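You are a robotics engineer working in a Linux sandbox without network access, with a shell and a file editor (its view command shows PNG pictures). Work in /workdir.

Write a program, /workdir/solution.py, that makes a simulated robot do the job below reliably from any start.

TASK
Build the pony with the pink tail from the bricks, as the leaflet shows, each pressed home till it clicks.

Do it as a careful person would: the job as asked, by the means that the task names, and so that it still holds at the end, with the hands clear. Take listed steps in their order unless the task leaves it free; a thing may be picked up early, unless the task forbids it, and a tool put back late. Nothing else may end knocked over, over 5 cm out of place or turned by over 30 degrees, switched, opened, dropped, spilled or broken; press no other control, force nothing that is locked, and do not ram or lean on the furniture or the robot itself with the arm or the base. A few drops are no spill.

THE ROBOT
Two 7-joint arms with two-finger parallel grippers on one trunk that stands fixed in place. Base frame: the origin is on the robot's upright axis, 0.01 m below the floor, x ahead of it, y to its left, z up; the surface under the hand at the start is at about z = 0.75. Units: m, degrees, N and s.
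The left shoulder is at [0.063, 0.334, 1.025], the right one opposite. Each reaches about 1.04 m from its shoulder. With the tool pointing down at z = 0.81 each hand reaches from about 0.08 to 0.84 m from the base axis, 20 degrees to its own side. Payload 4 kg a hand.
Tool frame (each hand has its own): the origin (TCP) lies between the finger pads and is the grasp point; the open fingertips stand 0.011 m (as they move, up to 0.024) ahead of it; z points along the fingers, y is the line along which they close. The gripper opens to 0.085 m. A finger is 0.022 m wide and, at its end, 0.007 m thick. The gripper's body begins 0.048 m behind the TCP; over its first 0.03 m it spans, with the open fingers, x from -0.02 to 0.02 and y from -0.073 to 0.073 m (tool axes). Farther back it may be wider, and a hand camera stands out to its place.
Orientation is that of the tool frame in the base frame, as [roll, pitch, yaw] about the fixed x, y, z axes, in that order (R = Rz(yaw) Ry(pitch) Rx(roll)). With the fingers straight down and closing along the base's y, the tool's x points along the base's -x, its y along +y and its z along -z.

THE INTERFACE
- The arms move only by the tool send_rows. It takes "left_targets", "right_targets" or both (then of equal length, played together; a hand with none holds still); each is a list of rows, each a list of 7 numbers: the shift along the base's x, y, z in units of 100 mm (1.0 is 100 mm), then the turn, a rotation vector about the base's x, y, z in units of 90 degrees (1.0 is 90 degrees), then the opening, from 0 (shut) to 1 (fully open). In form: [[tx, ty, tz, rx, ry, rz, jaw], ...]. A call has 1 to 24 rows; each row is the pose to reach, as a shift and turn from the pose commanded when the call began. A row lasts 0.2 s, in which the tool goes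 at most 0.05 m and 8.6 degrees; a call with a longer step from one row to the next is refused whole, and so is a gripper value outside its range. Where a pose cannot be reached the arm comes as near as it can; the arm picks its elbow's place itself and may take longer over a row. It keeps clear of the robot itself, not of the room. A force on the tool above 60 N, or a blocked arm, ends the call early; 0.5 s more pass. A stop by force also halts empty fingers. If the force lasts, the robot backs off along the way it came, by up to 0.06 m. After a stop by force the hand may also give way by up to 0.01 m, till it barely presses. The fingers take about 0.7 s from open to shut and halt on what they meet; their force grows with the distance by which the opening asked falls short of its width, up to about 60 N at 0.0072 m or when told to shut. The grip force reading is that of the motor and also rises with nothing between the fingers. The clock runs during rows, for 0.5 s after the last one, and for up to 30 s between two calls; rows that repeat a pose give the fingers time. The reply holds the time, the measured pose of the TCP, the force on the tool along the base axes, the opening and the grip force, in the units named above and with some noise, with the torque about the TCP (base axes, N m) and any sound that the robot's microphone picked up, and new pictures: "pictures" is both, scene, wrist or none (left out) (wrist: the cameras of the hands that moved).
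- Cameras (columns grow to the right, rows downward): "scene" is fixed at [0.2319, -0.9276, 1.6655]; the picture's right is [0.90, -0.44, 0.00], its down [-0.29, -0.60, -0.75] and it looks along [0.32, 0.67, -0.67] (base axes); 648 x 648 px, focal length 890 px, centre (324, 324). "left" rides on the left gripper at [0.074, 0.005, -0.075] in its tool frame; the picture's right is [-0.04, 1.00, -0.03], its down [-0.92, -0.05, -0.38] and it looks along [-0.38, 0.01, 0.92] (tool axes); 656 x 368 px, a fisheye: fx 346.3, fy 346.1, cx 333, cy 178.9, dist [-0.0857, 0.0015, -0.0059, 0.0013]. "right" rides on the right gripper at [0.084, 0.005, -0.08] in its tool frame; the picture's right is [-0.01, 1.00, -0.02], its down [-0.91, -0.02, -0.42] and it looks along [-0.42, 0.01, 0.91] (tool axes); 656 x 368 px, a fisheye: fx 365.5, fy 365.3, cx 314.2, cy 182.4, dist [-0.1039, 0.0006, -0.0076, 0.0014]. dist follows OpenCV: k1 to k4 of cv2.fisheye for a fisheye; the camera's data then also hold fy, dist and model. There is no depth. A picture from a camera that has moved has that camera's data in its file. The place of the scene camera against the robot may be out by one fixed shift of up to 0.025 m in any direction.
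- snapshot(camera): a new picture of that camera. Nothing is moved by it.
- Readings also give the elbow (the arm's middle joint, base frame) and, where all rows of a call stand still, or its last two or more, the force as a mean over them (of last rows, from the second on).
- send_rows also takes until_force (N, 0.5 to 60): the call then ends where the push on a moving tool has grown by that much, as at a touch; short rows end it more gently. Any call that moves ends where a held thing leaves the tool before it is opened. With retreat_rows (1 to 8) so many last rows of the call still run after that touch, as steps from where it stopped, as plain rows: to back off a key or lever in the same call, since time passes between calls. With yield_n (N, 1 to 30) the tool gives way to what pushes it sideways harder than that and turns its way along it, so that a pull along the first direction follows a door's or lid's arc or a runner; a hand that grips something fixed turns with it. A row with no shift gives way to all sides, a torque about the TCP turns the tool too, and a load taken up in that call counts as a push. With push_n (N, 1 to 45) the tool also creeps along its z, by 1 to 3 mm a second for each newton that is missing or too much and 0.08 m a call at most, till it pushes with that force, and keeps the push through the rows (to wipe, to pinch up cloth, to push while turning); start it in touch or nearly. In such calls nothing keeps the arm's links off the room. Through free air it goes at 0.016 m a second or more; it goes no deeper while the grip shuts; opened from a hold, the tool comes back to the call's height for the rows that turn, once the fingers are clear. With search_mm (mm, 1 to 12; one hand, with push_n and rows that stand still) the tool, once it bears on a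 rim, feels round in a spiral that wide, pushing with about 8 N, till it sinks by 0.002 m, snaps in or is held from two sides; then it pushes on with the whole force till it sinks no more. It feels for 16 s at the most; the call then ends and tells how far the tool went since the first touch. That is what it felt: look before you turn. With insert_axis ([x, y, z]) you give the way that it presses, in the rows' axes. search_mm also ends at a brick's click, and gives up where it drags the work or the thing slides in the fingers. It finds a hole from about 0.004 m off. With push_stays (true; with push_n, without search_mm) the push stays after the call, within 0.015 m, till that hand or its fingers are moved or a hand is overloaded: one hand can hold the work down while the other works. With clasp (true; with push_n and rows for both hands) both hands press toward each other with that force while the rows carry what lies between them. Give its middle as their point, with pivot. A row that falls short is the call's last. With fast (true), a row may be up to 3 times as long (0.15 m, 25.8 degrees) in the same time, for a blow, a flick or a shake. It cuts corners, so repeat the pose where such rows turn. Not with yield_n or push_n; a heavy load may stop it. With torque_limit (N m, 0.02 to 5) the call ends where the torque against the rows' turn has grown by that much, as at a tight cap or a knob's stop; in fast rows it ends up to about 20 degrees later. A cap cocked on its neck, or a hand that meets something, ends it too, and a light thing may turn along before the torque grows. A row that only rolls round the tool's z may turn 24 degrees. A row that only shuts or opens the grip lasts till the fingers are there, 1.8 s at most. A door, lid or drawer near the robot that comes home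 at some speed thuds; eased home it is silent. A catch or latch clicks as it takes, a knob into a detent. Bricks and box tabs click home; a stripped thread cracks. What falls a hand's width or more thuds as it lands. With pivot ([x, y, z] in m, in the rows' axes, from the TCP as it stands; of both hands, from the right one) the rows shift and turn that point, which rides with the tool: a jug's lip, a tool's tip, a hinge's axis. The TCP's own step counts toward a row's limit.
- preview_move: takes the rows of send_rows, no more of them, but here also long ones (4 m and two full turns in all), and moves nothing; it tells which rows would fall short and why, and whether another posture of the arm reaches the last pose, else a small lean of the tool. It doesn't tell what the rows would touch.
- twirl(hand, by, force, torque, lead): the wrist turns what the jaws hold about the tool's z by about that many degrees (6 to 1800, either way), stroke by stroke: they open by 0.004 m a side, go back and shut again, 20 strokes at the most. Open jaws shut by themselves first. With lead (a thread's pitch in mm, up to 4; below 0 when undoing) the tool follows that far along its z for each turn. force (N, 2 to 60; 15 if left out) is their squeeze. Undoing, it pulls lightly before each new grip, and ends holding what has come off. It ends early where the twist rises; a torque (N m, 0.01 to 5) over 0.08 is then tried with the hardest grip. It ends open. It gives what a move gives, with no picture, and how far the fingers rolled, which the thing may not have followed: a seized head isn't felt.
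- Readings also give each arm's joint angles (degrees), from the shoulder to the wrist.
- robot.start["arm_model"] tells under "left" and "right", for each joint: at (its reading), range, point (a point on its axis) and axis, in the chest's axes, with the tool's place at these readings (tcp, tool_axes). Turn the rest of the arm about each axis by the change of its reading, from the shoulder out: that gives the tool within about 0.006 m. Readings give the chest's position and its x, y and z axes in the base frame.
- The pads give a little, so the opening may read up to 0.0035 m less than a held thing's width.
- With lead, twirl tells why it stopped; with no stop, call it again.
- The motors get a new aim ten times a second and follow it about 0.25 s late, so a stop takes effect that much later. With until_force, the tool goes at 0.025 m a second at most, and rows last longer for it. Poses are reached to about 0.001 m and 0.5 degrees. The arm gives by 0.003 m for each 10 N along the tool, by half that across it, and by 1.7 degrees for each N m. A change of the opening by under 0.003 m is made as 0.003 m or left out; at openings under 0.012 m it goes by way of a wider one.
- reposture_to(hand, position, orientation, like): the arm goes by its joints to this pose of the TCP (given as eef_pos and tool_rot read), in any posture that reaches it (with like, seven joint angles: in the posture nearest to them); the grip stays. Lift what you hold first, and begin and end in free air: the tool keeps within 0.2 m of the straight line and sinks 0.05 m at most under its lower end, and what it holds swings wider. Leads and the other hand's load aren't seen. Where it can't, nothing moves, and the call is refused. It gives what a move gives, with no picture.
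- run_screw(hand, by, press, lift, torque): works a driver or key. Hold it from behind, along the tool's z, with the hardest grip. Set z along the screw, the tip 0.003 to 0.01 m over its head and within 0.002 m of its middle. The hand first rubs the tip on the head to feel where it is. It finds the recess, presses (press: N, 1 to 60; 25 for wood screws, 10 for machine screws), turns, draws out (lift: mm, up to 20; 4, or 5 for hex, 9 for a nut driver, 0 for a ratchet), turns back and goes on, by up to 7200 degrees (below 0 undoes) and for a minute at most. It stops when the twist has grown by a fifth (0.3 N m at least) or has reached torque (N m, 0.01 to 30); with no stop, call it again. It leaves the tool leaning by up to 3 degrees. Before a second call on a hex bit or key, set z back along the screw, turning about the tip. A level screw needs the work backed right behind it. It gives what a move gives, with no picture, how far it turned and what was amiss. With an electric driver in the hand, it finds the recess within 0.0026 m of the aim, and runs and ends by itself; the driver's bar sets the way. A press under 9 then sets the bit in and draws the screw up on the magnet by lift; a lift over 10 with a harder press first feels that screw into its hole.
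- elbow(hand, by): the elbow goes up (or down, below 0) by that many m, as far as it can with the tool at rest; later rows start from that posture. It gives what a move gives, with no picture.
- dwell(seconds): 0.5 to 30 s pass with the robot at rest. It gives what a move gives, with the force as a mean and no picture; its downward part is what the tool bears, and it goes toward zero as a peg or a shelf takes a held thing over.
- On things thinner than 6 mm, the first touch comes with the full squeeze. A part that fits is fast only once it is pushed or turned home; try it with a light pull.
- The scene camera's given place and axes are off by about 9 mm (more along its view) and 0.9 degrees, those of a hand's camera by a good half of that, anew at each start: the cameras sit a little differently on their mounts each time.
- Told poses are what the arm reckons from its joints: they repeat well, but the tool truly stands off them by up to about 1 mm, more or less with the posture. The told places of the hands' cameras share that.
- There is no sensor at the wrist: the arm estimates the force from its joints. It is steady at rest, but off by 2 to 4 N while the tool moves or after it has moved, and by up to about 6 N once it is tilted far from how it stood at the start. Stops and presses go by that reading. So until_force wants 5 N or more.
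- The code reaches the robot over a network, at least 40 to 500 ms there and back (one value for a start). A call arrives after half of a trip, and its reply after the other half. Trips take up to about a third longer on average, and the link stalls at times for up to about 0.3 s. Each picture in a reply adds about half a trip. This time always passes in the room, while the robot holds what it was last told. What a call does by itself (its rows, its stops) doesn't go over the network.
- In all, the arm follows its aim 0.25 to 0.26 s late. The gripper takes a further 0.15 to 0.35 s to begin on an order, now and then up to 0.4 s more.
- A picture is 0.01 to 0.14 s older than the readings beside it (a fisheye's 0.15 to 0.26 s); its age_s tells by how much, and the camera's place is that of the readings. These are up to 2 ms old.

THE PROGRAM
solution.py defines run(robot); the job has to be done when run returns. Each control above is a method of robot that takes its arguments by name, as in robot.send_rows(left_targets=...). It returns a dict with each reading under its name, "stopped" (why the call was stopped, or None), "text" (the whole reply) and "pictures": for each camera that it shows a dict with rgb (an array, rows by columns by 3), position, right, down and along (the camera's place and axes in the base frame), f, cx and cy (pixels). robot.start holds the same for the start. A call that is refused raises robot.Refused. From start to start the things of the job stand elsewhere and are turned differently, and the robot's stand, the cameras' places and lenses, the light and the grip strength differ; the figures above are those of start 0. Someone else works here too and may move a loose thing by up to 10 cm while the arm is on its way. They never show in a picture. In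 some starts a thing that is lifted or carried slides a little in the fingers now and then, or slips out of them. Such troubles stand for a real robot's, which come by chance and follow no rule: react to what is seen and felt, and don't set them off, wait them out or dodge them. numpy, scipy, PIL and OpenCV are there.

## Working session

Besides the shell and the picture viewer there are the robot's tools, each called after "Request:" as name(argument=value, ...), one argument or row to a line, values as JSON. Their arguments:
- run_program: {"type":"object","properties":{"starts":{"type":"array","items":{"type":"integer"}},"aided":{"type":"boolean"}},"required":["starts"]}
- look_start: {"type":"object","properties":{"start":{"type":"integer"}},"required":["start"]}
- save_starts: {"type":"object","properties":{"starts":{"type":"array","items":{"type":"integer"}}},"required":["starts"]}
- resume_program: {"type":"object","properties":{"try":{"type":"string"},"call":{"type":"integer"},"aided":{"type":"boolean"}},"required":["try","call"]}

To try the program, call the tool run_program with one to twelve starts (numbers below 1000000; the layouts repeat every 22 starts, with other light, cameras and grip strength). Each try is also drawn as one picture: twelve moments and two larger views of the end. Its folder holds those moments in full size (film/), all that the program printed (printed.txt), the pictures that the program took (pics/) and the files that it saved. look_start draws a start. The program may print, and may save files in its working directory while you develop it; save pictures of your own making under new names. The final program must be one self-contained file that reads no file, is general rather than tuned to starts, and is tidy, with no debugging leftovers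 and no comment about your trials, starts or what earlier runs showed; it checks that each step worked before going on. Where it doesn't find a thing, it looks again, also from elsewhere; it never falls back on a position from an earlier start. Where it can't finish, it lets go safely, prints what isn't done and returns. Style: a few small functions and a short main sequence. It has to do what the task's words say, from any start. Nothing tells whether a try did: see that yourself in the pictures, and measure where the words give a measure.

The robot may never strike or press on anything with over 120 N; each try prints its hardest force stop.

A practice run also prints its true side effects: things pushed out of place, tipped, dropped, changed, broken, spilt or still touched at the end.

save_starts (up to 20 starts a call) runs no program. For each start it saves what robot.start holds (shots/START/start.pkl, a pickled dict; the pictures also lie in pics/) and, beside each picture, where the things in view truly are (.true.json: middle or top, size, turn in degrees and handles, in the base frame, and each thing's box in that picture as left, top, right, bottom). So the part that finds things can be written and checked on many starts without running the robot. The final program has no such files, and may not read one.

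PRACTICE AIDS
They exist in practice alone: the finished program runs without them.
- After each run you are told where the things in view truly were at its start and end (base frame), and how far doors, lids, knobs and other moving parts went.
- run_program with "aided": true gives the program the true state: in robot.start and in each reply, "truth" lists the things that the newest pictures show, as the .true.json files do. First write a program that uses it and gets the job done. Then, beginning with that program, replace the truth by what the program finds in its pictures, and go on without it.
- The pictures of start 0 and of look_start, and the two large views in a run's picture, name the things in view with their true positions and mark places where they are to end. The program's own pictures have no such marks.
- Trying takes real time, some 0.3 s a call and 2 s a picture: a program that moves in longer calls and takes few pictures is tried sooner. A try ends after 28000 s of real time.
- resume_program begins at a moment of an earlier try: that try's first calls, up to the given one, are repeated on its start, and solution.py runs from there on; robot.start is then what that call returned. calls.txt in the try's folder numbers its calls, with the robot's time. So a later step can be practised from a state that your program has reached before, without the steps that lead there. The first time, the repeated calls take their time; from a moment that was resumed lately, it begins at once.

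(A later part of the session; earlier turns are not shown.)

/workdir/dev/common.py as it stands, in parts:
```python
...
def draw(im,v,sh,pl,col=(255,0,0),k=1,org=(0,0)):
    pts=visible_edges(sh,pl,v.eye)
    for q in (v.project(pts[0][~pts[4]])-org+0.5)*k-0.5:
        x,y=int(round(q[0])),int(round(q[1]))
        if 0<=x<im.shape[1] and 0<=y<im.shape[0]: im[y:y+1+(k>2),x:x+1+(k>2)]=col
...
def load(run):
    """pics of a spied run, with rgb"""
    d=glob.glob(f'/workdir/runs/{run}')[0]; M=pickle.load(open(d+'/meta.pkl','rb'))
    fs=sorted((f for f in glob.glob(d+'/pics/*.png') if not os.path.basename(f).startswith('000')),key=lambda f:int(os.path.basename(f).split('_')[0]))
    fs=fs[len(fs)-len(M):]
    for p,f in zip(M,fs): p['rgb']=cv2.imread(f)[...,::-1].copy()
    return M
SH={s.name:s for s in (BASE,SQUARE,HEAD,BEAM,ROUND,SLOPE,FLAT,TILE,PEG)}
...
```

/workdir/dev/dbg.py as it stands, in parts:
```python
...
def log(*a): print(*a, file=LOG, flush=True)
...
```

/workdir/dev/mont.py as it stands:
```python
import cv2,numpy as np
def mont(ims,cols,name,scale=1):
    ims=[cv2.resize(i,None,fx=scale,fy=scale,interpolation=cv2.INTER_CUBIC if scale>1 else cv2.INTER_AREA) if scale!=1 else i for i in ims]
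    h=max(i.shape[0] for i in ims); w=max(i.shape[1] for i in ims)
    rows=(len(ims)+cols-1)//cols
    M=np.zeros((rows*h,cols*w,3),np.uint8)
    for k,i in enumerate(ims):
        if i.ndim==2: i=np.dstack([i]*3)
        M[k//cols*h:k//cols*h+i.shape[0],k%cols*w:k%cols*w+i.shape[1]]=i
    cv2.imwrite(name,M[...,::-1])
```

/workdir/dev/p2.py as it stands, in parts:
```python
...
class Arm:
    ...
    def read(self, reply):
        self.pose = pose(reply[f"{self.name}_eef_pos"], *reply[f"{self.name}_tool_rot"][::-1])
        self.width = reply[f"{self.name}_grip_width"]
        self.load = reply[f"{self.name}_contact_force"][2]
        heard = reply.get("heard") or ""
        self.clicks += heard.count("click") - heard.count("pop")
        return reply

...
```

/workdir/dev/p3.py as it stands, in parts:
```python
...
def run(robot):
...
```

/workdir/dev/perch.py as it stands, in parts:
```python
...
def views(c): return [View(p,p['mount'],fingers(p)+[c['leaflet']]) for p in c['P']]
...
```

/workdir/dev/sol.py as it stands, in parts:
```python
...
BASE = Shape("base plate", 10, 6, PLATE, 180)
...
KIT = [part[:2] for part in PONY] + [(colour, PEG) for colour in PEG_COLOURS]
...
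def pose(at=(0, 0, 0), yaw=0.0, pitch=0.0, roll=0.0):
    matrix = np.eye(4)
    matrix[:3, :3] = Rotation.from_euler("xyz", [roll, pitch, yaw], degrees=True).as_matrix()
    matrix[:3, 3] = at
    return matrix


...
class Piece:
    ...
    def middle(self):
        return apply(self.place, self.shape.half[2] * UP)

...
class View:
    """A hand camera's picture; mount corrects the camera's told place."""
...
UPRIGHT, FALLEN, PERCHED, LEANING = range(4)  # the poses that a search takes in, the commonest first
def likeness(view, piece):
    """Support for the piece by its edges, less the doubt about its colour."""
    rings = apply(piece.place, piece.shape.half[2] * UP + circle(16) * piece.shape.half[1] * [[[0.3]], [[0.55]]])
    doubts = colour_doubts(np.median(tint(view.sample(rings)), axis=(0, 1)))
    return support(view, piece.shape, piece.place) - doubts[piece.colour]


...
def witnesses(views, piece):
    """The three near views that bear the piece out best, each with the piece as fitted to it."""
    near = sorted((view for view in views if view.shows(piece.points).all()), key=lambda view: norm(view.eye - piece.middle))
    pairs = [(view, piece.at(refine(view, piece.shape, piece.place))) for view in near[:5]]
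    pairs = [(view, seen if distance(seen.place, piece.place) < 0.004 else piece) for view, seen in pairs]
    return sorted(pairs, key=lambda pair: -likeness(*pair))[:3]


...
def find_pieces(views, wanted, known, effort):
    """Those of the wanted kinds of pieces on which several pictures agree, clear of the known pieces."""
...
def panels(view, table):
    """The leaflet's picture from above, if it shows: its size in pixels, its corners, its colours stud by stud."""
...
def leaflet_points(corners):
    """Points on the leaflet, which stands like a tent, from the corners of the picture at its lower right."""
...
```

```bash
cd /workdir && sed -n 331,625p dev/p1.py
```

```text
    power = xx + yy + FAINT ** 2
    field = np.dstack([(xx - yy) / power, 2 * xy / power, np.full_like(xx, -0.1)]) * view.shows(grid)[..., None]
    field = cv2.resize(cv2.GaussianBlur(field.astype(np.float32), (0, 0), 1), None, fx=0.5, fy=0.5)
    results = []
    for guess in guesses:
        points, tangents, lengths, _, _ = visible_edges(shape, guess, view.eye)
        sight = points - view.eye
        flat = view.eye + sight * (centre[2] - view.eye[2]) / sight[:, 2:]
        x, y = np.clip(np.round((flat - centre)[:, :2] / cell).astype(int), -size, size).T + size
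        nx, ny = unit(np.cross(sight, tangents)[:, :2]).T
        template = np.zeros((2 * size + 1, 2 * size + 1, 3), np.float32)
        np.add.at(template, (y, x), np.column_stack([nx * nx - ny * ny, 2 * nx * ny, nx ** 0]) * lengths[:, None])
        _, best, _, (x, y) = cv2.minMaxLoc(cv2.matchTemplate(field, template, cv2.TM_CCORR))
        results.append((best, shifted(guess, [(x - slack) * cell, (y - slack) * cell, 0])))
    return [place for _, place in sorted(results, key=lambda result: -result[0])]


def edge_offsets(view, points, across, holes, reach):
    """How far from each point, along across, the picture has its edge, and how clear that is."""
    steps = np.linspace(-reach, reach, 18)
    step = steps[1] - steps[0]
    light = np.exp(GAMMA * view.sample(points[:, None] + across[:, None] * steps[:, None]))
    slope = np.diff(light, axis=1) / light.mean(axis=(1, 2), keepdims=True) * view.pixel_size(points[0]) / step / GAMMA
    strength = np.sqrt(np.mean(np.where(holes[:, None, None], np.maximum(slope, 0), slope) ** 2, axis=2))
    inner = strength[:, 1:-1]
    peaks = inner * ((inner > strength[:, :-2]) & (inner >= strength[:, 2:]))
    best, each = np.argmax(peaks * np.exp(-np.linspace(-0.8, 0.8, 15) ** 2), axis=1), np.arange(len(points))
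    before, at, after = (strength[each, best + i] for i in range(3))
    fraction = 0.5 * (after - before) / np.maximum(2 * at - before - after, 1e-6)
    clarity = peaks[each, best] ** 2
    return (best - 7 + np.clip(fraction, -1, 1)) * step, clarity / (clarity + FAINT ** 2)


ON_TABLE = (0.01, 0.01, 0.0002, 1e-5, 1e-5, 0.2)  # how far a pose may be off: shifts (m), then turns (rad)
ON_ANY_LEVEL = (0.01, 0.01, 0.01, 1e-5, 1e-5, 0.2)
ASKEW = (0.01, 0.01, 0.0002, 0.03, 0.03, 0.2)
ANYHOW = (0.01, 0.01, 0.01, 0.1, 0.1, 0.2)


def refine(view, shape, place, play=ON_TABLE, heading=0.0):
    """Pulls the shape's edges onto those of the picture; play is given in axes turned to the heading."""
    axes = np.kron(np.eye(2), pose(yaw=heading)[:3, :3])
    moved, stiffness = np.zeros(6), axes @ np.diag(np.array(play) ** -2.0) @ axes.T
    pixel = view.pixel_size(place[:3, 3])
    for reach, noise in zip((2.2, 2.2, 1.8, 1.5, 1.2, 1.2), (0.8, 0.5, 0.3, 0.2, 0.15, 0.15)):
        reach, noise = max(reach / 1000, 2 * pixel), max(noise / 1000, 0.4 * pixel)
        points, tangents, _, holes, stud_sides = visible_edges(shape, place, view.eye)
        across = unit(np.cross(points - view.eye, tangents))
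        offsets, clarity = edge_offsets(view, points, across, holes, reach)
        clarity *= view.shows(points) * np.where(stud_sides, 0.1, 1)
        pivot = apply(place, shape.half[2] * UP)
        effect = np.hstack([across, np.cross(points - pivot, across)])
        move = np.zeros(6)
        for _ in range(4):
            weighted = effect.T * clarity / (noise ** 2 + (effect @ move - offsets) ** 2) / 10
            move = np.linalg.solve(weighted @ effect + stiffness, weighted @ offsets - stiffness @ moved)
        moved += move
        place = pose(pivot) @ small_move(move) @ pose(-pivot) @ place
    return place


def support(view, shape, place):
    """How well the picture shows the shape's edges there; 1 at most."""
    points, tangents, lengths, _, _ = visible_edges(shape, place, view.eye)
    across = unit(np.cross(points - view.eye, tangents))
    along = unit(np.cross(points - view.eye, across))
    probes = np.stack([across, -across, along, -along], axis=1) * view.pixel_size(place[:3, 3]) / 2
    values = view.sample(points[:, None] + probes)
    over, beside = (np.mean((values[:, i] - values[:, i + 1]) ** 2, axis=1) for i in (0, 2))
    votes = (over - beside) / (over + beside + FAINT ** 2)
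    lengths = lengths * view.shows(points)
    return votes @ lengths / (lengths.sum() + 0.005)


def fit(view, shape, guesses, reach, play=ON_TABLE):
    places = [refine(view, shape, place, play) for place in search(view, shape, guesses, reach)[:3]]
    return max(places, key=lambda place: support(view, shape, place))


TINTS = {"white": (-0.1, 0.03), "pink": (0.32, 0.25), "purple": (0.15, 0.65), "teal": (-1.0, 0.07),
         "yellow": (0.2, -1.0), "red": (0.95, 0.0), "blue": (-0.55, 0.65), "green": (-0.7, -0.45)}


def tint(log_rgb):
    """Colour without brightness: log of red and of blue over green."""
    return log_rgb[..., ::2] - log_rgb[..., 1:2]


def colour_doubts(tints):
    """For each colour, how much farther the tints are from it than from the nearest one."""
    gaps = {name: norm(tints - value, axis=-1) for name, value in TINTS.items()}
    return {name: gap - np.min(list(gaps.values()), axis=0) for name, gap in gaps.items()}


def is_green(log_rgb):
    return np.all(tint(log_rgb) < [-0.27, -0.08], axis=-1)


def outlines(mask, least):
    found = cv2.findContours(mask.astype(np.uint8), cv2.RETR_EXTERNAL, cv2.CHAIN_APPROX_NONE)[0]
    return sorted((c[:, 0] for c in found if cv2.contourArea(c) >= least), key=cv2.contourArea, reverse=True)


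# ---------------------------------------------------------------- finding the base plate

def base_guesses(view, table):
    """Rough poses for green patches, or pairs of them, of the base plate's size; table is its foot's rough height."""
    patches = outlines(is_green(cv2.GaussianBlur(view.log, (0, 0), 1)), 1500)[:3]
    for outline in patches + [np.vstack(pair) for pair in combinations(patches, 2)]:
        rim = view.on_level(outline, table + PLATE)
        (x, y), sides, yaw = cv2.minAreaRect(rim[:, :2].astype(np.float32))
        scale = 2 * BASE.half[:2].sum() / sum(sides)
        if 0.75 < scale < 1.25:
            middle = view.eye + scale * ([x, y, table + PLATE] - view.eye) - PLATE * UP
            yield pose(middle, yaw + 90 * (sides[0] < sides[1]))


def fit_base(view, guess, play):
    """The base plate's pose near the guess, or None where its studs or its outline don't bear it out."""
    guesses = [guess @ pose(yaw=turn) for turn in np.linspace(-4.5, 4.5, 7)]
    place = refine(view, BASE, fit(view, BASE, guesses, 0.007, np.minimum(play, ON_ANY_LEVEL)), play)
    grid = level_grid(PLATE * UP, 28, PITCH / 2)
    green, seen = is_green(view.sample(apply(place, grid))), view.shows(apply(place, grid))
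    wrong = [np.sum(seen & (green != np.all(np.abs(grid[..., :2] - slip) < BASE.half[:2], axis=2)))
             for slip in [(0, 0), *circle(4)[:, :2] * PITCH]]
    return place if wrong[0] < min(wrong[1:]) + 5 and support(view, BASE, place) > 0.35 else None


def solve_mount(sightings):
    """From pairs of told camera pose and seen base pose: mount correction, base pose, worst misfit (m)."""
    def misfits(values):
        mount, base = small_move(values), pose(values[6:9], values[9])
        seen = [told @ mount @ inv(told) @ place for told, place in sightings]
        return np.array([[*(place - base)[:3, 3], *turn_between(base, place) * 0.0015] for place in seen])

    def residuals(values):
        return np.concatenate([misfits(values).ravel() / 0.0002, values[:3] / 0.005, values[3:6] / 0.008])

    last = sightings[-1][1]
    values = least_squares(residuals, [0] * 6 + [*last[:3, 3], yaw_of(last)], x_scale="jac", loss="soft_l1").x
    return small_move(values), pose(values[6:9], values[9]), np.abs(misfits(values)).max()


# ---------------------------------------------------------------- finding the loose pieces

SPOT_HEIGHT = 0.012  # over the surface, of the places at which pieces are looked for
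UPRIGHT, FALLEN, PERCHED, LEANING = range(4)  # the poses that a search takes in, the commonest first


def likeness(view, piece):
    """Support for the piece by its edges, less the doubt about its colour."""
    rings = apply(piece.place, piece.shape.half[2] * UP + circle(16) * piece.shape.half[1] * [[[0.3]], [[0.55]]])
    doubts = colour_doubts(np.median(tint(view.sample(rings)), axis=(0, 1)))
    return support(view, piece.shape, piece.place) - doubts[piece.colour]


def merit(view, piece):
    """Like likeness, but favours the piece that explains more edges."""
    return (likeness(view, piece) - 0.35) * visible_edges(piece.shape, piece.place, view.eye)[2].sum()


def busy_spots(view, table):
    """Places just over the table round which the picture has edges in all directions."""
    grid = level_grid(np.array([*view.eye[:2], table + SPOT_HEIGHT]), 440, 0.001)
    dy, dx = np.gradient(view.sample(grid), axis=(0, 1))
    xx, yy, xy = (np.mean(a * b, axis=2) for a, b in ((dx, dx), (dy, dy), (dx, dy)))
    weight = view.shows(grid) / (xx + yy + 0.08 ** 2)
    xx, yy, xy = (cv2.GaussianBlur(part * weight, (0, 0), 11) for part in (xx, yy, xy))
    busy = xx + yy - np.hypot(xx - yy, 2 * xy)
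    return grid[(busy == cv2.dilate(busy, np.ones((15, 15)))) & (busy > 0.03)]


def spots_on_table(views, known):
    """Pairs of a view and a busy spot in it, clear of the known pieces; the first of these is the base plate."""
    return [(view, spot) for view in views for spot in busy_spots(view, known[0].foot[2])
            if spot[0] > 0.42 and abs(spot[1]) < 0.55 and all(piece.gap(spot) > 0.006 for piece in known)]


def spots_by_pieces(views, known, colour):
    """Likewise for the places on and beside the known pieces that have the colour in all views that show them."""
    grids = [(piece, level_grid(np.array([*piece.middle[:2], floor + SPOT_HEIGHT]), 27, 0.008))
             for piece in known for floor in (known[0].foot[2], piece.points[:, 2].max() - 0.001)]
    spots = np.vstack([grid[piece.gap(grid) < 0.02] for piece, grid in grids])
    shown, wrong = [], 0
    for view in views:
        sights = spots + unit(view.eye - spots) * np.arange(0, 0.15, 0.005)[:, None, None]
        shown.append(view.shows(spots) & np.all([piece.gap(sights) > 0.003 for piece in known], axis=(0, 1)))
        wrong |= shown[-1] & (colour_doubts(tint(view.sample(spots[None] - 0.006 * UP)[0]))[colour] > 0.15)
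    return [(view, spot) for view, mask in zip(views, shown) for spot in spots[mask & (wrong == 0)]]


def nearest_pairs(pairs):
    """Keeps, for each spot, the two views that have it most squarely below them."""
    chosen = []
    for view, spot in sorted(pairs, key=lambda pair: norm(pair[0].eye - pair[1])):
        if view.shows(spot + circle(8) * 0.025).all() and sum(norm(spot - other) < 0.02 for _, other in chosen) < 2:
            chosen.append((view, spot))
    return chosen


def fit_at(view, piece, foot, play=ON_TABLE):
    """The best fit near the foot for a piece that lies on the same face as this one."""
    shape = piece.shape
    yaws = range(0, (shape.period or 1) if abs(piece.place[2, 2]) > 0.9 else 360, 6 if shape is BEAM else 15)
    return piece.at(fit(view, shape, [piece.set_on(foot, yaw).place for yaw in yaws], max(shape.half[0], 0.012), play))


def sightings(pairs, colour, shape, effort):
    """Pairs of a view and a piece of that kind that it may show, for pairs of a view and a spot."""
    turns = {UPRIGHT: [pose()], LEANING: [pose(pitch=tilt) for tilt in (30, 60, 120, 150)]}.get(effort, rests(shape))
    play = ASKEW if effort > FALLEN else ON_TABLE
    for (view, spot), turn in product(pairs, turns):
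        if np.median(colour_doubts(tint(view.sample(spot - 0.004 * UP + circle(8)[None] * 0.005)))[colour]) < 0.15:
            yield view, fit_at(view, Piece(colour, shape, turn), spot - SPOT_HEIGHT * UP, play)


def witnesses(views, piece):
    """The three near views that bear the piece out best, each with the piece as fitted to it."""
    near = sorted((view for view in views if view.shows(piece.points).all()), key=lambda view: norm(view.eye - piece.middle))
    pairs = [(view, piece.at(refine(view, piece.shape, piece.place))) for view in near[:5]]
    pairs = [(view, seen if distance(seen.place, piece.place) < 0.004 else piece) for view, seen in pairs]
    return sorted(pairs, key=lambda pair: -likeness(*pair))[:3]


def overlap(piece, other):
    return any(b.gap(0.4 * a.middle + 0.6 * a.points).min() == 0 for a, b in permutations([piece, other]))


def find_pieces(views, wanted, known, effort):
    """Those of the wanted kinds of pieces on which several pictures agree, clear of the known pieces."""
    rated, apart = [], spots_on_table(views, known)
    for colour, shape in dict.fromkeys(wanted):
        pairs = nearest_pairs(apart) + nearest_pairs(spots_by_pieces(views, known, colour) if effort > FALLEN else [])
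        for view, piece in sightings(pairs, colour, shape, effort):
            if likeness(view, piece) > 0.4 and not any(overlap(piece, other) for other in known):
                best = witnesses(views, piece)
                if len(best) > 1 and np.mean([likeness(*pair) for pair in best]) > 0.43:
                    rated.append((np.mean([merit(*pair) for pair in best]), piece))
    found, wanted = [], list(wanted)
    for _, piece in sorted(rated, key=lambda entry: -entry[0]):
        if piece.kind in wanted and not any(overlap(piece, other) for other in found):
            found.append(piece)
            wanted.remove(piece.kind)
    return found


# ---------------------------------------------------------------- reading the leaflet

PANEL_HEIGHTS = np.array([[0.021], [0.021], [0.068], [0.068]])  # of the corners of its picture from above


def corner_rays(view, outline):
    """Rays to the corners of the four-sided figure round an outline, from the lower left one anticlockwise."""
    local = view.rays(outline) @ view.pose[:3, :3]
    hull = cv2.convexHull((1000 * local[:, :2] / local[:, 2:]).astype(np.float32))
    corners = cv2.approxPolyN(hull, 4).reshape(-1, 2) / 1000
    right, down = (corners - corners.mean(axis=0)).T
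    return np.insert(corners[np.argsort(np.arctan2(-down, right))], 2, 1, axis=1) @ view.pose[:3, :3].T


def panels(view, table):
    """The leaflet's picture from above, if it shows: its size in pixels, its corners, its colours stud by stud."""
    for outline in outlines(is_green(view.log) | (norm(tint(view.log) - TINTS["white"], axis=2) > 0.4), 1200):
        rays = corner_rays(view, outline)
        weights = np.linalg.lstsq(np.column_stack([-rays[0], rays[1], rays[3]]), rays[2])[0]
        origin, right, top = rays[[0, 1, 3]] * weights[:, None]
        across, up = np.meshgrid((np.arange(50) + 0.5) / 50, (np.arange(30) + 0.5) / 30)
        flat = view.sample(view.eye + origin + across[..., None] * (right - origin) + up[..., None] * (top - origin))
        cells = tint(cv2.blur(flat, (3, 3))[2::5, 2::5])
        doubts = colour_doubts(cells - cells[2:4, 3:5].mean(axis=(0, 1)) + TINTS["white"])
        pony = [doubts["pink"][2:4, 1:3], doubts["yellow"][2:4, 5:7], doubts["green"][[1, 4]]]
        if max(part.mean() for part in pony) < 0.1:
            corners = view.eye + rays * (table + PANEL_HEIGHTS - view.eye[2]) / rays[:, 2:]
            yield cv2.contourArea(outline), corners, doubts


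def peg_colours(found):
    """The colours for PEG_PLACES that fit the sightings of the picture from above best."""
    def doubt(colours):
        return sum(size * doubts[colour][row, col]
                   for size, _, doubts in found for colour, (col, row, _) in zip(colours, PEG_PLACES))
    return min(permutations(PEG_COLOURS), key=doubt)


def leaflet_points(corners):
    """Points on the leaflet, which stands like a tent, from the corners of the picture at its lower right."""
    along = corners[1] + corners[2] - corners[0] - corners[3]
    foot = pose(corners[1] - PANEL_HEIGHTS[1] * UP, np.degrees(np.arctan2(along[1], along[0]))) @ pose([0, -0.012, 0])
    sheet = lattice([-0.41, 0, 0], [0.015, 0.3, 0], 0.015)[::2]
    back = sheet[(sheet[:, 0] < -0.4) | (sheet[:, 0] > 0.01)]
    return np.vstack([apply(foot @ pose(roll=60), sheet), apply(foot @ pose([0, 0.2, 0], roll=100), back)])
```

```bash
cd /workdir && cat dev/t_plan.py; echo ------; cat dev/t_det2.py; echo ------; cat dev/dbg.py; echo -----; cat dev/summ.py; echo ----; cat dev/ed.py; echo; cat /tmp/td.txt | grep -v "round brick" | head -60
```

```text
from common import *
from multiprocessing import Pool
class R: start=pickle.load(open('shots/0/start.pkl','rb'))
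L=pickle.load(open('data/layouts.pkl','rb')); FALL=float(sys.argv[1])
def job(s):
    base,P,corners,cols=L[s]; b=Bench(R); b.base=base; t0=time.time(); rng=np.random.default_rng(s)
    b.loose=[Piece(c,SH[n],p).set_on([*p[:2,3],b.table]) for c,n,p in P]; b.leaflet=leaflet_points(corners); o=[]
    for i,(c,sh,col,row,lev) in enumerate(PONY+[(c,PEG,*p) for c,p in zip(cols,PEG_PLACES)]):
        st=Piece(c,sh,pose([(col - 4.5) * PITCH, (row - 2.5) * PITCH, (lev + 1) * PLATE])); w=''
        mine=[p for p in b.loose if p.kind==st.kind]
        if not mine: b.built.append(st); continue
        if rng.random()<FALL:
            p=mine[0]; b.loose.remove(p); b.vacated.append(p.middle); k=rng.integers(1,len(rests(sh)))
            while True:
                at=p.middle+(b.base[:3,3]-p.middle)*rng.random()+rng.normal(0,0.04,3); q=p.at(rests(sh)[k]).set_on([*at[:2],b.table],rng.uniform(0,360))
                if q.gap(b.obstacles()).min()>0.001 and at[0]>0.49 and norm((b.leaflet-at)[:,:2],axis=1).min()>0.02: break
            b.loose.append(q); mine=[q]; w=f'<{sh.name[:3]}{k}>'
        for _ in range(9):
            seats=seat_holds(b,st)
            if all(h.cost>9 for h in seats.values()):
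                w+='D'; b.base=b.base@pose([0,-0.012,0],-10); continue
            f,l=plan(b,mine,seats)
            if not f: w+='FAIL'+str([(p.middle[:2].round(2).tolist(),round(yaw_of(p.place))) for p in mine]); break
            b.loose.remove(f.piece); mine.remove(f.piece); b.vacated.append(f.piece.middle); fin=l.kind!='down'
            w+=f"{f.arm.name[0]}{f.kind[0].upper() if isinstance(f.kind,str) else ''}{tilt_of(f.hand):.0f}"+(f":{f.cost+l.cost:.0f}" if fin else '>')
            if fin: break
            q=l.piece
            if q.place[2,2]>0.6: q=q.at(pose(yaw=yaw_of(q.place)))
            q=q.set_on([*l.piece.middle[:2],b.table]); b.loose.append(q); mine.append(q)
        else: w+='LOOP'
        b.built.append(st)
        if not FALL and sh is not PEG:
            q=st.at(b.base@st.place); ob=b.obstacles(); h=cheapest(holds(b.arms,q,touches(sh),ob[q.gap(ob)>0.005],0).values())
            if not h or h.cost>9: o.append(f'{i}:touch{h and round(h.cost)}')
            if i in (9,12): o.append(f'[{i}:{w}]')
        if ('<' in w if FALL else ('P' in w or 'FAIL' in w or w.count('>')>1 or ('>' in w and sh is not SLOPE) or f.cost+l.cost>12)): o.append(f'{i}:{w}')
    return f'{s} {time.time()-t0:.0f}s '+' '.join(o)
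if __name__=='__main__': print('\n'.join(Pool(2).map(job,sorted(L))))
------
from perch import *
from multiprocessing import Pool
import re
def job(run):
    M=load(run); log=open(f'runs/{run}/log.txt').read(); t0=time.time()
    ms=re.findall(r'MOUNT \[.*?\] (\[.*?\]) (\S+)',log); B=pose(np.mean([eval(m[0]) for m in ms],axis=0)/1000,float(ms[-1][1]))
    n=int(re.findall(r'#(\d+)',log.split('PEGS')[0])[-1]); P=[p for p in M if p['n']>n][:12]
    L=leaflet_points([f for p in M[12:17] if p['n']<=n for f in panels(View(p,p['mount']),B[2,3])][-1][1]); L=L[L[:,2]>B[2,3]+0.03]
    V=views(dict(P=P,leaflet=L)); T={(t['name'],tuple(t['centre'])):t for p in P for t in p['truth'] if 'base' not in t['name']}
    F=find_pieces(V,KIT,[Piece('green',BASE,B)],UPRIGHT); W=[witnesses(V,f) for f in F]; sc=[np.mean([likeness(*q) for q in w]) for w in W]; i=np.argmin(sc)
    o=f'{run} {time.time()-t0:.0f}s n={len(F)} min {sc[i]:.2f} {F[i]} {F[i].middle.round(2)} witnesses {min(map(len,W))}'
    for t in [Piece(*kind(t),tpose(t)) for t in T.values()]:
        m=[f for f in F if f.kind==t.kind and norm(f.middle-t.middle)<0.005 and abs(wrap(yaw_of(f.place)-yaw_of(t.place),f.shape.period or 1))<6]
        if not m: o+=f'\n   MISSING {t} {t.middle.round(2)} {[round(float(likeness(*q)),2) for q in witnesses(V,t)]}'
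    print(o,flush=True)
if __name__=='__main__':
    cv2.setNumThreads(1)
    Pool(2).map(job,[os.path.basename(d) for g in sys.argv[1:] for d in sorted(glob.glob('runs/'+g))],1)
------


# ---------------------------------------------------------------- DEV ONLY
import pickle, traceback, time
LOG = open('log.txt', 'w'); PICS = []; CALLS = []; LAST = {}
def log(*a): print(*a, file=LOG, flush=True)
def mm(v, n=1): return np.round(np.array(v) * 1000, n).tolist()
def eul(m): return np.round(Rotation.from_matrix(m[:3, :3]).as_euler('xyz', degrees=True), 1).tolist()
class Spy:
    def __init__(s, r): s.r = r; s.start = r.start; s.Refused = r.Refused; s.n = 0
    def __getattr__(s, name):
        def call(**kw):
            r = getattr(s.r, name)(**kw); s.n += 1; LAST['n'] = s.n
            h = kw.get('hand') or ('left' if 'left_targets' in kw else 'right')
            if h + '_eef_pos' not in r: return r
            o = {k: v for k, v in kw.items() if k in ('until_force', 'push_n', 'pictures')}
            log(f"   #{s.n} t{r['clock']} {name[:4]} {h[0]} {o} p{mm(r[h+'_eef_pos'])} F{r[h+'_contact_force']} w{r[h+'_grip_width']} j{[round(j) for j in r[h+'_joint angles']]} ez{r[h+'_elbow'][2]:.2f}", 'HEARD ' + r['heard'] if r.get('heard') else '', 'STOP ' + r['stopped'][:110] if r['stopped'] else {k: str(v)[:130] for k, v in r.items() if not k.startswith(('left', 'right', 'chest', 'stop')) and k not in ('text', 'pictures', 'truth', 'clock', 'heard')} or '')
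            CALLS.append((s.n, name, kw, {k: v for k, v in r.items() if k not in ('pictures', 'text', 'truth')}))
            for p in (r.get('pictures') or {}).values():
                PICS.append(dict({k: v for k, v in p.items() if k != 'rgb'}, n=s.n, hand=h, tcp=pose(r[h+'_eef_pos'], *r[h+'_tool_rot'][::-1]), width=r[h+'_grip_width'], truth=r.get('truth')))
            return r
        return call
def spy(name, before=None, after=None):
    f = globals()[name]
    def g(*a, **k):
        c = before(*a, **k) if before else None
        r = f(*a, **k)
        if after: after(r, c, *a, **k)
        return r
    globals()[name] = g
def note(*a): PICS[-1].setdefault('fits', []).append(a)
def hs(h): return f"{h.arm.name} {h.kind if isinstance(h.kind, str) else ''} az{h.arm.heading(h.hand):.0f} tilt{tilt_of(h.hand):.0f} reach{norm(h.arm.to_wrist(h.hand)):.3f} cost{h.cost:.1f} at{mm(h.piece.foot,0)} up{h.piece.place[2,2]:.2f}"
spy('plan', lambda *a: time.time(), lambda r, c, b, *a: log('NOPLAN') if not r[0] else log('PLAN', len(b.built), r[0].piece, '|', hs(r[0]), '->', hs(r[1]), 'REGRASP' if r[1].kind == 'down' else 'final', round(time.time() - c), 's'))
spy('solve_mount', after=lambda r, c, s: log('MOUNT', mm(r[0][:3, 3]), mm(r[1][:3, 3]), round(yaw_of(r[1]), 1), mm(r[2])))
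spy('peg_colours', after=lambda r, c, f: log('PEGS', ''.join(c[0] for c in r), len(f)))
spy('find_pieces', lambda *a: time.time(), lambda r, c, v, w, k, e: log('FIND effort', e, len(v), 'views', round(time.time() - c), 's', len(r), 'of', len(w), [f"{p} {mm(p.foot, 0)} {p.place[2, :3].round(1)} {[round(float(likeness(*q)), 2) for q in witnesses(v, p)]}" for p in r] if e else ''))
def _held(r, c, arm, view, *a):
    w = arm.held.at(arm.pose @ arm.held.place); note(w.shape.name, w.place, view.pose)
    log('  held', mm(arm.held.place[:3, 3]), 'change', mm((arm.held.place - c)[:3, 3]), np.round(turn_between(c, arm.held.place), 1), 'like %.2f' % likeness(view, w))
spy('see_held', lambda arm, *a: arm.held.place, _held)
def _base(r, c, view, guess, play):
    note(BASE.name, guess if r is None else r, view.pose)
    log('  base', 'NONE sup %.2f' % support(view, BASE, refine(view, BASE, guess)) if r is None else f"{mm(r[:3, 3])} {yaw_of(r):.2f} change {mm((r - guess)[:3, 3])} sup {support(view, BASE, r):.2f}", 'seen %.2f' % view.shows(apply(guess, body_points(BASE))).mean())
spy('fit_base', after=_base)
spy('seated_hand', after=lambda r, c, *a: log('  seat', *mm(r[:3, 3])))
spy('put_finger_on', after=lambda r, c, b, p: log('FINGER', p, hs(r)))
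_press = Arm.press
def press(s, *f):
    log('  press'); r = _press(s, *f); log('  pressed'); return r
Arm.press = press
_look = Arm.look
def look(s, *a):
    v = _look(s, *a); PICS[-1]['mount'] = s.mount; return v
Arm.look = look
_init = Trouble.__init__
Trouble.__init__ = lambda s, *a: (log('TROUBLE', *a), _init(s, *a))[1]
_run = run
def run(robot):
    t = time.time()
    try: _run(Spy(robot))
    except BaseException: log('CRASH', traceback.format_exc())
    log('END', round(time.time() - t), 's', len(PICS), 'pics')
    pickle.dump((robot.start.get('arm_model'), CALLS), open('calls.pkl', 'wb'))
    pickle.dump(PICS, open('meta.pkl', 'wb'))
-----
# summ.py RUNGLOB : one line per run: per step pecks/click force/finger/troubles
import sys,re,glob
for f in sorted(glob.glob(f'/workdir/runs/{sys.argv[1]}/log.txt')):
    o=f.split('/')[-2]+':'; n=0; pr=False; last=None
    for l in open(f):
        if l.startswith('PLAN'):
            k=l.split()[1]; o+=(f' {k}' if k!=last else '+')+('R' if 'REGRASP' in l else ':'); last=k
        elif l.startswith('PEGS'): o+=' '+l.split()[1]
        elif l.startswith(('TROUBLE','CRASH')): o+=f' <#{n} '+' '.join(l.split()[2:])[:44]+'>'
        elif l.startswith('FINGER'): o+='D' if 'green' in l else 'F'
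        elif l.startswith('END'): o+=' '+l.strip()
        elif l.strip()=='press': o+='.'
        elif l.startswith('  held'):
            m=re.search(r'change (\[.*?\]) \[(.*?)\] like (\S+)',l); c=eval(m[1]); r=[float(x) for x in m[2].split()]
            if max(map(abs,c))>1.5 or max(map(abs,r[:2]))>2: o+=f'(#{n} slide {c} {r} {m[3]})'
        elif l.startswith('   #'):
            n=int(l.split()[0][1:]); F=eval(re.search(r' F(\[.*?\])',l)[1]); h=re.search(r'HEARD ([a-z, ]*)',l)
            if h: o+=f"{F[2]:.0f}"+h[1].strip().replace('click','*')
    print(o)
----
def sub(s,a,b):
    assert s.count(a)==1,(s.count(a),a); return s.replace(a,b)
def between(s,a,b,new):
    i=s.index(a); j=s.index(b,i) if b else len(s); return s[:i]+new+s[j:]

020_start14 29s n=20 min 0.48 white 2x3 brick [ 0.57 -0.36  0.75] witnesses 3
020_start11 34s n=20 min 0.59 white 2x3 brick [0.87 0.2  0.75] witnesses 3
020_start17 44s n=19 min 0.63 white 2x3 brick [ 0.53 -0.18  0.75] witnesses 2
020_start20 45s n=20 min 0.60 white 2x2 brick [ 0.57 -0.16  0.76] witnesses 3
020_start21 45s n=20 min 0.59 white 2x2 brick [ 0.54 -0.24  0.75] witnesses 3
020_start22 37s n=20 min 0.52 white slope [ 0.53 -0.29  0.76] witnesses 2
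020_start24 54s n=20 min 0.55 white 2x2 brick [ 0.62 -0.42  0.76] witnesses 3
020_start25 39s n=20 min 0.56 white 2x2 brick [ 0.52 -0.4   0.74] witnesses 2
020_start27 36s n=20 min 0.59 white 2x2 brick [ 0.55 -0.18  0.75] witnesses 3
024_start17 41s n=19 min 0.57 pink slope [0.84 0.3  0.75] witnesses 2
024_start28 49s n=19 min 0.51 white 2x2 brick [0.9  0.19 0.75] witnesses 3
   MISSING white 2x2 brick [ 0.74 -0.4   0.75] [0.54, 0.38, 0.28]
024_start29 46s n=20 min 0.59 white 2x2 brick [ 0.74 -0.38  0.75] witnesses 3
024_start30 38s n=20 min 0.53 pink slope [ 0.85 -0.27  0.75] witnesses 2
024_start31 42s n=20 min 0.53 white 2x3 brick [ 0.55 -0.33  0.75] witnesses 3
024_start34 38s n=19 min 0.55 pink slope [0.86 0.16 0.75] witnesses 2
024_start37 43s n=20 min 0.47 white 2x2 brick [ 0.52 -0.4   0.75] witnesses 2
024_start39 32s n=20 min 0.54 pink slope [0.84 0.31 0.75] witnesses 2
024_start38 47s n=20 min 0.60 white 2x6 brick [ 0.59 -0.01  0.74] witnesses 3
016_start12 43s n=20 min 0.58 pink slope [0.86 0.16 0.76] witnesses 2
016_start13 44s n=20 min 0.54 white 2x3 brick [0.6  0.09 0.75] witnesses 3
016_start3 40s n=20 min 0.60 pink slope [ 0.54 -0.27  0.74] witnesses 2
016_start6 45s n=20 min 0.54 white 2x2 brick [0.89 0.19 0.75] witnesses 3
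016_start8 33s n=20 min 0.57 white 2x3 brick [ 0.54 -0.22  0.75] witnesses 3
016_start9 36s n=20 min 0.51 white 2x3 brick [ 0.55 -0.33  0.75] witnesses 3
```

```bash
cd /workdir && cat /tmp/td.txt | grep -A3 "n=19"; cat dev/perch.py; cat dev/common.py; python - <<'E'
import pickle,numpy as np
L=pickle.load(open('data/layouts.pkl','rb'))
for s in (16,17,6,12,13):
    base,P,corners,cols=L[s]; print(s,base[:3,3].round(3),len(P),corners.round(2).tolist())
    print([(c,n,p[:2,3].round(2).tolist()) for c,n,p in P])
allp=np.array([p[:2,3] for s in L for c,n,p in L[s][1]]); print(allp.min(0),allp.max(0))
E
```

```text
020_start16 38s n=19 min 0.57 pink round brick [ 0.54 -0.23  0.74] witnesses 3
020_start17 44s n=19 min 0.63 white 2x3 brick [ 0.53 -0.18  0.75] witnesses 2
020_start20 45s n=20 min 0.60 white 2x2 brick [ 0.57 -0.16  0.76] witnesses 3
020_start21 45s n=20 min 0.59 white 2x2 brick [ 0.54 -0.24  0.75] witnesses 3
020_start22 37s n=20 min 0.52 white slope [ 0.53 -0.29  0.76] witnesses 2
--
024_start17 41s n=19 min 0.57 pink slope [0.84 0.3  0.75] witnesses 2
024_start28 49s n=19 min 0.51 white 2x2 brick [0.9  0.19 0.75] witnesses 3
   MISSING white 2x2 brick [ 0.74 -0.4   0.75] [0.54, 0.38, 0.28]
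024_start29 46s n=20 min 0.59 white 2x2 brick [ 0.74 -0.38  0.75] witnesses 3
024_start30 38s n=20 min 0.53 pink slope [ 0.85 -0.27  0.75] witnesses 2
--
024_start34 38s n=19 min 0.55 pink slope [0.86 0.16 0.75] witnesses 2
024_start35 34s n=19 min 0.62 pink round brick [ 0.55 -0.22  0.75] witnesses 3
024_start36 34s n=20 min 0.57 pink round brick [0.85 0.25 0.75] witnesses 3
024_start37 43s n=20 min 0.47 white 2x2 brick [ 0.52 -0.4   0.75] witnesses 2
024_start39 32s n=20 min 0.54 pink slope [0.84 0.31 0.75] witnesses 2
from common import *
def cases():
    out=[]
    for d in sorted(glob.glob('/workdir/runs/024_*')):
        run=d.split('/')[-1]; M=load(run); kinds=[]; z=pickle.load(open(d+'/cases.pkl','rb'))[0]['known'][0][2][2,3]
        L=leaflet_points([f for p in M[12:17] for f in panels(View(p,p['mount']),z)][-1][1]); L=L[L[:,2]>z+0.03]
        for i,c in enumerate(pickle.load(open(d+'/cases.pkl','rb'))):
            P=M[c['pics'][0]:c['pics'][1]]; known=[Piece(a,SH[b],p) for a,b,p in c['known']]
            k=(c['kind'][0],SH[c['kind'][1]]); kinds.append(k); T={}
            for p in P:
                for t in p['truth']: T[t['name'],tuple(t['centre'])]=t
            tr=[t for t in T.values() if t['name'].split()[0]==k[0] and (kind(t)==k or k[1] is PEG and 'round' in t['name']) and all(norm(q.middle-t['centre'])>0.012 for q in known if q.kind==k)]
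            out.append(dict(leaflet=L,name=f'{run[9:]}.{i}',P=P,known=known,kind=k,kinds=list(kinds),truth=tr[0] if tr else None,built=c['built'],n=c['n']))
    return out
def fingers(p): return [apply(p['tcp'],lattice(*box,1)*[1,s,1]) for box in hand_boxes(p['width'])[:3] for s in (1,-1)]
def views(c): return [View(p,p['mount'],fingers(p)+[c['leaflet']]) for p in c['P']]
if __name__=='__main__':
    C=cases(); ims=[]
    for c in C:
        t=c['truth']; B=c['known'][0].place
        print(c['name'],c['n'],c['built'],c['kind'][0],c['kind'][1].name,t and (np.round(apply(inv(B),t['centre'])*1000),t['tilt'],round((t['foot_top_z'][0]-B[2,3])*1000)))
        if c['name'].endswith('2') or c['name'] in('28.1','38.1'):
            v=views(c)[1]; im=crop(v,BASE,B,r=110,k=2,plain=True); cv2.putText(im,c['name'],(5,20),0,0.7,(255,0,0),2); ims.append(im)
    mont(ims,4,'/workdir/m.png')
import sys,pickle,time; sys.path.insert(0,'/workdir/dev')
from sol import *
from mont import mont
CAL=pickle.load(open('/workdir/data/cal.pkl','rb'))
STARTS=(0,2,5,7,8,10,12,13,15,18,19,33)
def kind(t):
    n=t['name']; c=n.split()[0]
    sh=BASE if 'base' in n else ROUND if 'round' in n else BEAM if 'six' in n else HEAD if 'three' in n else SLOPE if 'slope' in n else FLAT if 'plate' in n else TILE if 'tile' in n else SQUARE
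    return c,sh
def tpose(t): return pose([*t['centre'][:2],t['foot_top_z'][0]],t['yaw']+180*('slope' in t['name']))
def draw(im,v,sh,pl,col=(255,0,0),k=1,org=(0,0)):
    pts=visible_edges(sh,pl,v.eye)
    for q in (v.project(pts[0][~pts[4]])-org+0.5)*k-0.5:
        x,y=int(round(q[0])),int(round(q[1]))
        if 0<=x<im.shape[1] and 0<=y<im.shape[0]: im[y:y+1+(k>2),x:x+1+(k>2)]=col
def crop(v,sh,pl,r=60,k=3,extra=(),plain=False):
    c=v.project(apply(pl,sh.half[2]*UP)).astype(int); im=cv2.copyMakeBorder(v.rgb,300,300,300,300,0)
    c=np.clip(c,-100,[756,468])
    im=cv2.resize(im[c[1]-r+300:c[1]+r+300,c[0]-r+300:c[0]+r+300],None,fx=k,fy=k,interpolation=cv2.INTER_CUBIC)
    if not plain: draw(im,v,sh,pl,(255,0,0),k,c-r)
    for s,p,col in extra: draw(im,v,s,p,col,k,c-r)
    return im
import glob,json,os
def load(run):
    """pics of a spied run, with rgb"""
    d=glob.glob(f'/workdir/runs/{run}')[0]; M=pickle.load(open(d+'/meta.pkl','rb'))
    fs=sorted((f for f in glob.glob(d+'/pics/*.png') if not os.path.basename(f).startswith('000')),key=lambda f:int(os.path.basename(f).split('_')[0]))
    fs=fs[len(fs)-len(M):]
    for p,f in zip(M,fs): p['rgb']=cv2.imread(f)[...,::-1].copy()
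    return M
SH={s.name:s for s in (BASE,SQUARE,HEAD,BEAM,ROUND,SLOPE,FLAT,TILE,PEG)}
def mounts(M):
    out={}
    for p in M:
        if p.get('mount') is not None: out[p['hand']]=p['mount']
    return out
16 [ 0.738 -0.086  0.73 ] 20 [[0.86, -0.21, 0.75], [0.87, -0.3, 0.75], [0.89, -0.3, 0.8], [0.89, -0.21, 0.8]]
[('purple', '2x2 brick', [0.65, -0.23]), ('purple', '2x2 brick', [0.57, -0.37]), ('pink', 'round brick', [0.81, -0.34]), ('white', '2x2 brick', [0.61, 0.21]), ('white', '2x2 brick', [0.61, -0.3]), ('pink', 'round brick', [0.54, -0.23]), ('white', '2x6 brick', [0.59, -0.01]), ('pink', 'slope', [0.83, 0.18]), ('white', 'slope', [0.74, -0.32]), ('teal', 'plate', [0.72, 0.15]), ('white', '2x2 brick', [0.74, 0.22]), ('yellow', 'tile', [0.7, 0.24]), ('white', '2x2 brick', [0.64, -0.16]), ('white', '2x3 brick', [0.73, -0.21]), ('pink', 'slope', [0.78, 0.1]), ('red', '1x1 round brick', [0.55, -0.33]), ('yellow', '1x1 round brick', [0.56, 0.15]), ('blue', '1x1 round brick', [0.63, 0.16]), ('red', '1x1 round brick', [0.58, 0.1]), ('yellow', '1x1 round brick', [0.75, 0.05])]
17 [ 0.726 -0.054  0.738] 20 [[0.83, -0.19, 0.76], [0.83, -0.28, 0.76], [0.86, -0.28, 0.81], [0.86, -0.19, 0.81]]
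[('purple', '2x2 brick', [0.9, 0.17]), ('purple', '2x2 brick', [0.66, -0.16]), ('pink', 'round brick', [0.71, -0.17]), ('white', '2x2 brick', [0.76, -0.34]), ('white', '2x2 brick', [0.68, -0.32]), ('pink', 'round brick', [0.67, -0.24]), ('white', '2x6 brick', [0.64, 0.17]), ('pink', 'slope', [0.72, -0.25]), ('white', 'slope', [0.54, 0.12]), ('teal', 'plate', [0.7, 0.29]), ('white', '2x2 brick', [0.54, 0.01]), ('yellow', 'tile', [0.73, 0.21]), ('white', '2x2 brick', [0.58, -0.22]), ('white', '2x3 brick', [0.53, -0.18]), ('pink', 'slope', [0.84, 0.3]), ('red', '1x1 round brick', [0.55, 0.2]), ('red', '1x1 round brick', [0.55, 0.25]), ('yellow', '1x1 round brick', [0.55, 0.3]), ('yellow', '1x1 round brick', [0.55, 0.35]), ('blue', '1x1 round brick', [0.55, 0.4])]
6 [ 0.708 -0.112  0.738] 20 [[0.88, -0.27, 0.76], [0.89, -0.36, 0.76], [0.92, -0.36, 0.81], [0.9, -0.27, 0.81]]
[('purple', '2x2 brick', [0.65, -0.25]), ('purple', '2x2 brick', [0.68, 0.03]), ('pink', 'round brick', [0.61, -0.31]), ('white', '2x2 brick', [0.74, -0.4]), ('white', '2x2 brick', [0.9, 0.19]), ('pink', 'round brick', [0.6, -0.19]), ('white', '2x6 brick', [0.58, 0.04]), ('pink', 'slope', [0.61, -0.38]), ('white', 'slope', [0.76, 0.06]), ('teal', 'plate', [0.67, 0.14]), ('white', '2x2 brick', [0.7, -0.31]), ('yellow', 'tile', [0.78, 0.18]), ('white', '2x2 brick', [0.72, 0.24]), ('white', '2x3 brick', [0.55, -0.17]), ('pink', 'slope', [0.74, -0.27]), ('yellow', '1x1 round brick', [0.69, -0.37]), ('yellow', '1x1 round brick', [0.68, 0.22]), ('red', '1x1 round brick', [0.61, 0.26]), ('blue', '1x1 round brick', [0.84, 0.11]), ('red', '1x1 round brick', [0.74, 0.0])]
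12 [0.683 0.028 0.746] 20 [[0.97, -0.11, 0.77], [0.97, -0.2, 0.77], [1.0, -0.2, 0.81], [1.0, -0.11, 0.81]]
[('purple', '2x2 brick', [0.67, -0.25]), ('purple', '2x2 brick', [0.57, -0.2]), ('pink', 'round brick', [0.8, -0.13]), ('white', '2x2 brick', [0.76, -0.3]), ('white', '2x2 brick', [0.75, -0.11]), ('pink', 'round brick', [0.68, -0.12]), ('white', '2x6 brick', [0.64, 0.2]), ('pink', 'slope', [0.63, -0.3]), ('white', 'slope', [0.91, 0.27]), ('teal', 'plate', [0.75, 0.18]), ('white', '2x2 brick', [0.54, 0.23]), ('yellow', 'tile', [0.62, 0.31]), ('white', '2x2 brick', [0.78, 0.1]), ('white', '2x3 brick', [0.69, 0.3]), ('pink', 'slope', [0.86, 0.16]), ('yellow', '1x1 round brick', [0.56, 0.06]), ('red', '1x1 round brick', [0.52, 0.1]), ('yellow', '1x1 round brick', [0.71, -0.22]), ('red', '1x1 round brick', [0.59, -0.3]), ('blue', '1x1 round brick', [0.51, 0.18])]
13 [0.718 0.051 0.736] 20 [[0.86, -0.07, 0.76], [0.87, -0.16, 0.76], [0.9, -0.16, 0.8], [0.89, -0.07, 0.8]]
[('purple', '2x2 brick', [0.74, -0.24]), ('purple', '2x2 brick', [0.54, -0.08]), ('pink', 'round brick', [0.55, -0.22]), ('white', '2x2 brick', [0.57, 0.21]), ('white', '2x2 brick', [0.52, 0.24]), ('pink', 'round brick', [0.65, -0.19]), ('white', '2x6 brick', [0.64, 0.19]), ('pink', 'slope', [0.77, 0.21]), ('white', 'slope', [0.8, 0.34]), ('teal', 'plate', [0.7, 0.22]), ('white', '2x2 brick', [0.62, -0.04]), ('yellow', 'tile', [0.6, 0.34]), ('white', '2x2 brick', [0.72, 0.33]), ('white', '2x3 brick', [0.6, 0.09]), ('pink', 'slope', [0.64, -0.28]), ('yellow', '1x1 round brick', [0.75, 0.28]), ('red', '1x1 round brick', [0.55, 0.12]), ('red', '1x1 round brick', [0.72, -0.34]), ('yellow', '1x1 round brick', [0.79, -0.16]), ('blue', '1x1 round brick', [0.84, -0.3])]
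[ 0.49779869 -0.417     ] [0.938 0.4  ]
```

```bash
cd /workdir && cat > dev/t_det3.py <<'E'
from perch import *
from multiprocessing import Pool
import re
LAY=pickle.load(open('data/layouts.pkl','rb'))
def setup(run):
    M=load(run); log=open(f'runs/{run}/log.txt').read()
    ms=re.findall(r'MOUNT \[.*?\] (\[.*?\]) (\S+)',log); B=pose(np.mean([eval(m[0]) for m in ms],axis=0)/1000,float(ms[-1][1]))
    n=int(re.findall(r'#(\d+)',log.split('PEGS')[0])[-1]); P=[p for p in M if p['n']>n][:12]
    L=leaflet_points([f for p in M[12:17] if p['n']<=n for f in panels(View(p,p['mount']),B[2,3])][-1][1]); L=L[L[:,2]>B[2,3]+0.03]
    return B,P,L,views(dict(P=P,leaflet=L))
def job(run):
    B,P,L,V=setup(run)
    F=find_pieces(V,KIT,[Piece('green',BASE,B)],UPRIGHT); k=list(KIT)
    for f in F: k.remove(f.kind)
    V0=[View(p,p['mount']) for p in P]; o=f'{run} missing {[(c,s.name) for c,s in k]}'; ims=[]
    for c,n,p in LAY[int(run.split('start')[1])%22][1]:
        if (c,SH[n]) in k and all(norm(f.middle[:2]-p[:2,3])>0.03 for f in F if f.kind==(c,SH[n])): o+=f' near {p[:2,3].round(2)}'
    G=find_pieces(V0,k,[Piece('green',BASE,B)]+F,UPRIGHT)
    for g in G:
        o+=f'\n  unmasked: {g} {g.middle.round(2)} {[round(float(likeness(*q)),2) for q in witnesses(V0,g)]} masked {[round(float(likeness(*q)),2) for q in witnesses(V,g)]}'
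        for v in sorted(V,key=lambda v:norm(v.eye-g.middle))[:3]:
            im=(v.rgb*(0.5+0.5*v.clear[...,None])).astype(np.uint8); draw(im,v,g.shape,g.place); ims.append(im)
    print(o,flush=True); return ims
if __name__=='__main__':
    cv2.setNumThreads(1)
    ims=sum(Pool(2).map(job,sys.argv[1:],1),[])
    if ims: mont(ims,3,'m.png')
E
python dev/t_det3.py 020_start16 020_start17 024_start17 024_start34 024_start35
```

```text
020_start16 missing [('red', '1x1 round brick')] near [ 0.55 -0.33]
020_start17 missing [('red', '1x1 round brick')] near [0.55 0.2 ]
024_start17 missing [('red', '1x1 round brick')] near [0.55 0.2 ]
024_start34 missing [('red', '1x1 round brick')] near [ 0.59 -0.3 ]
024_start35 missing [('red', '1x1 round brick')] near [ 0.72 -0.34]
```

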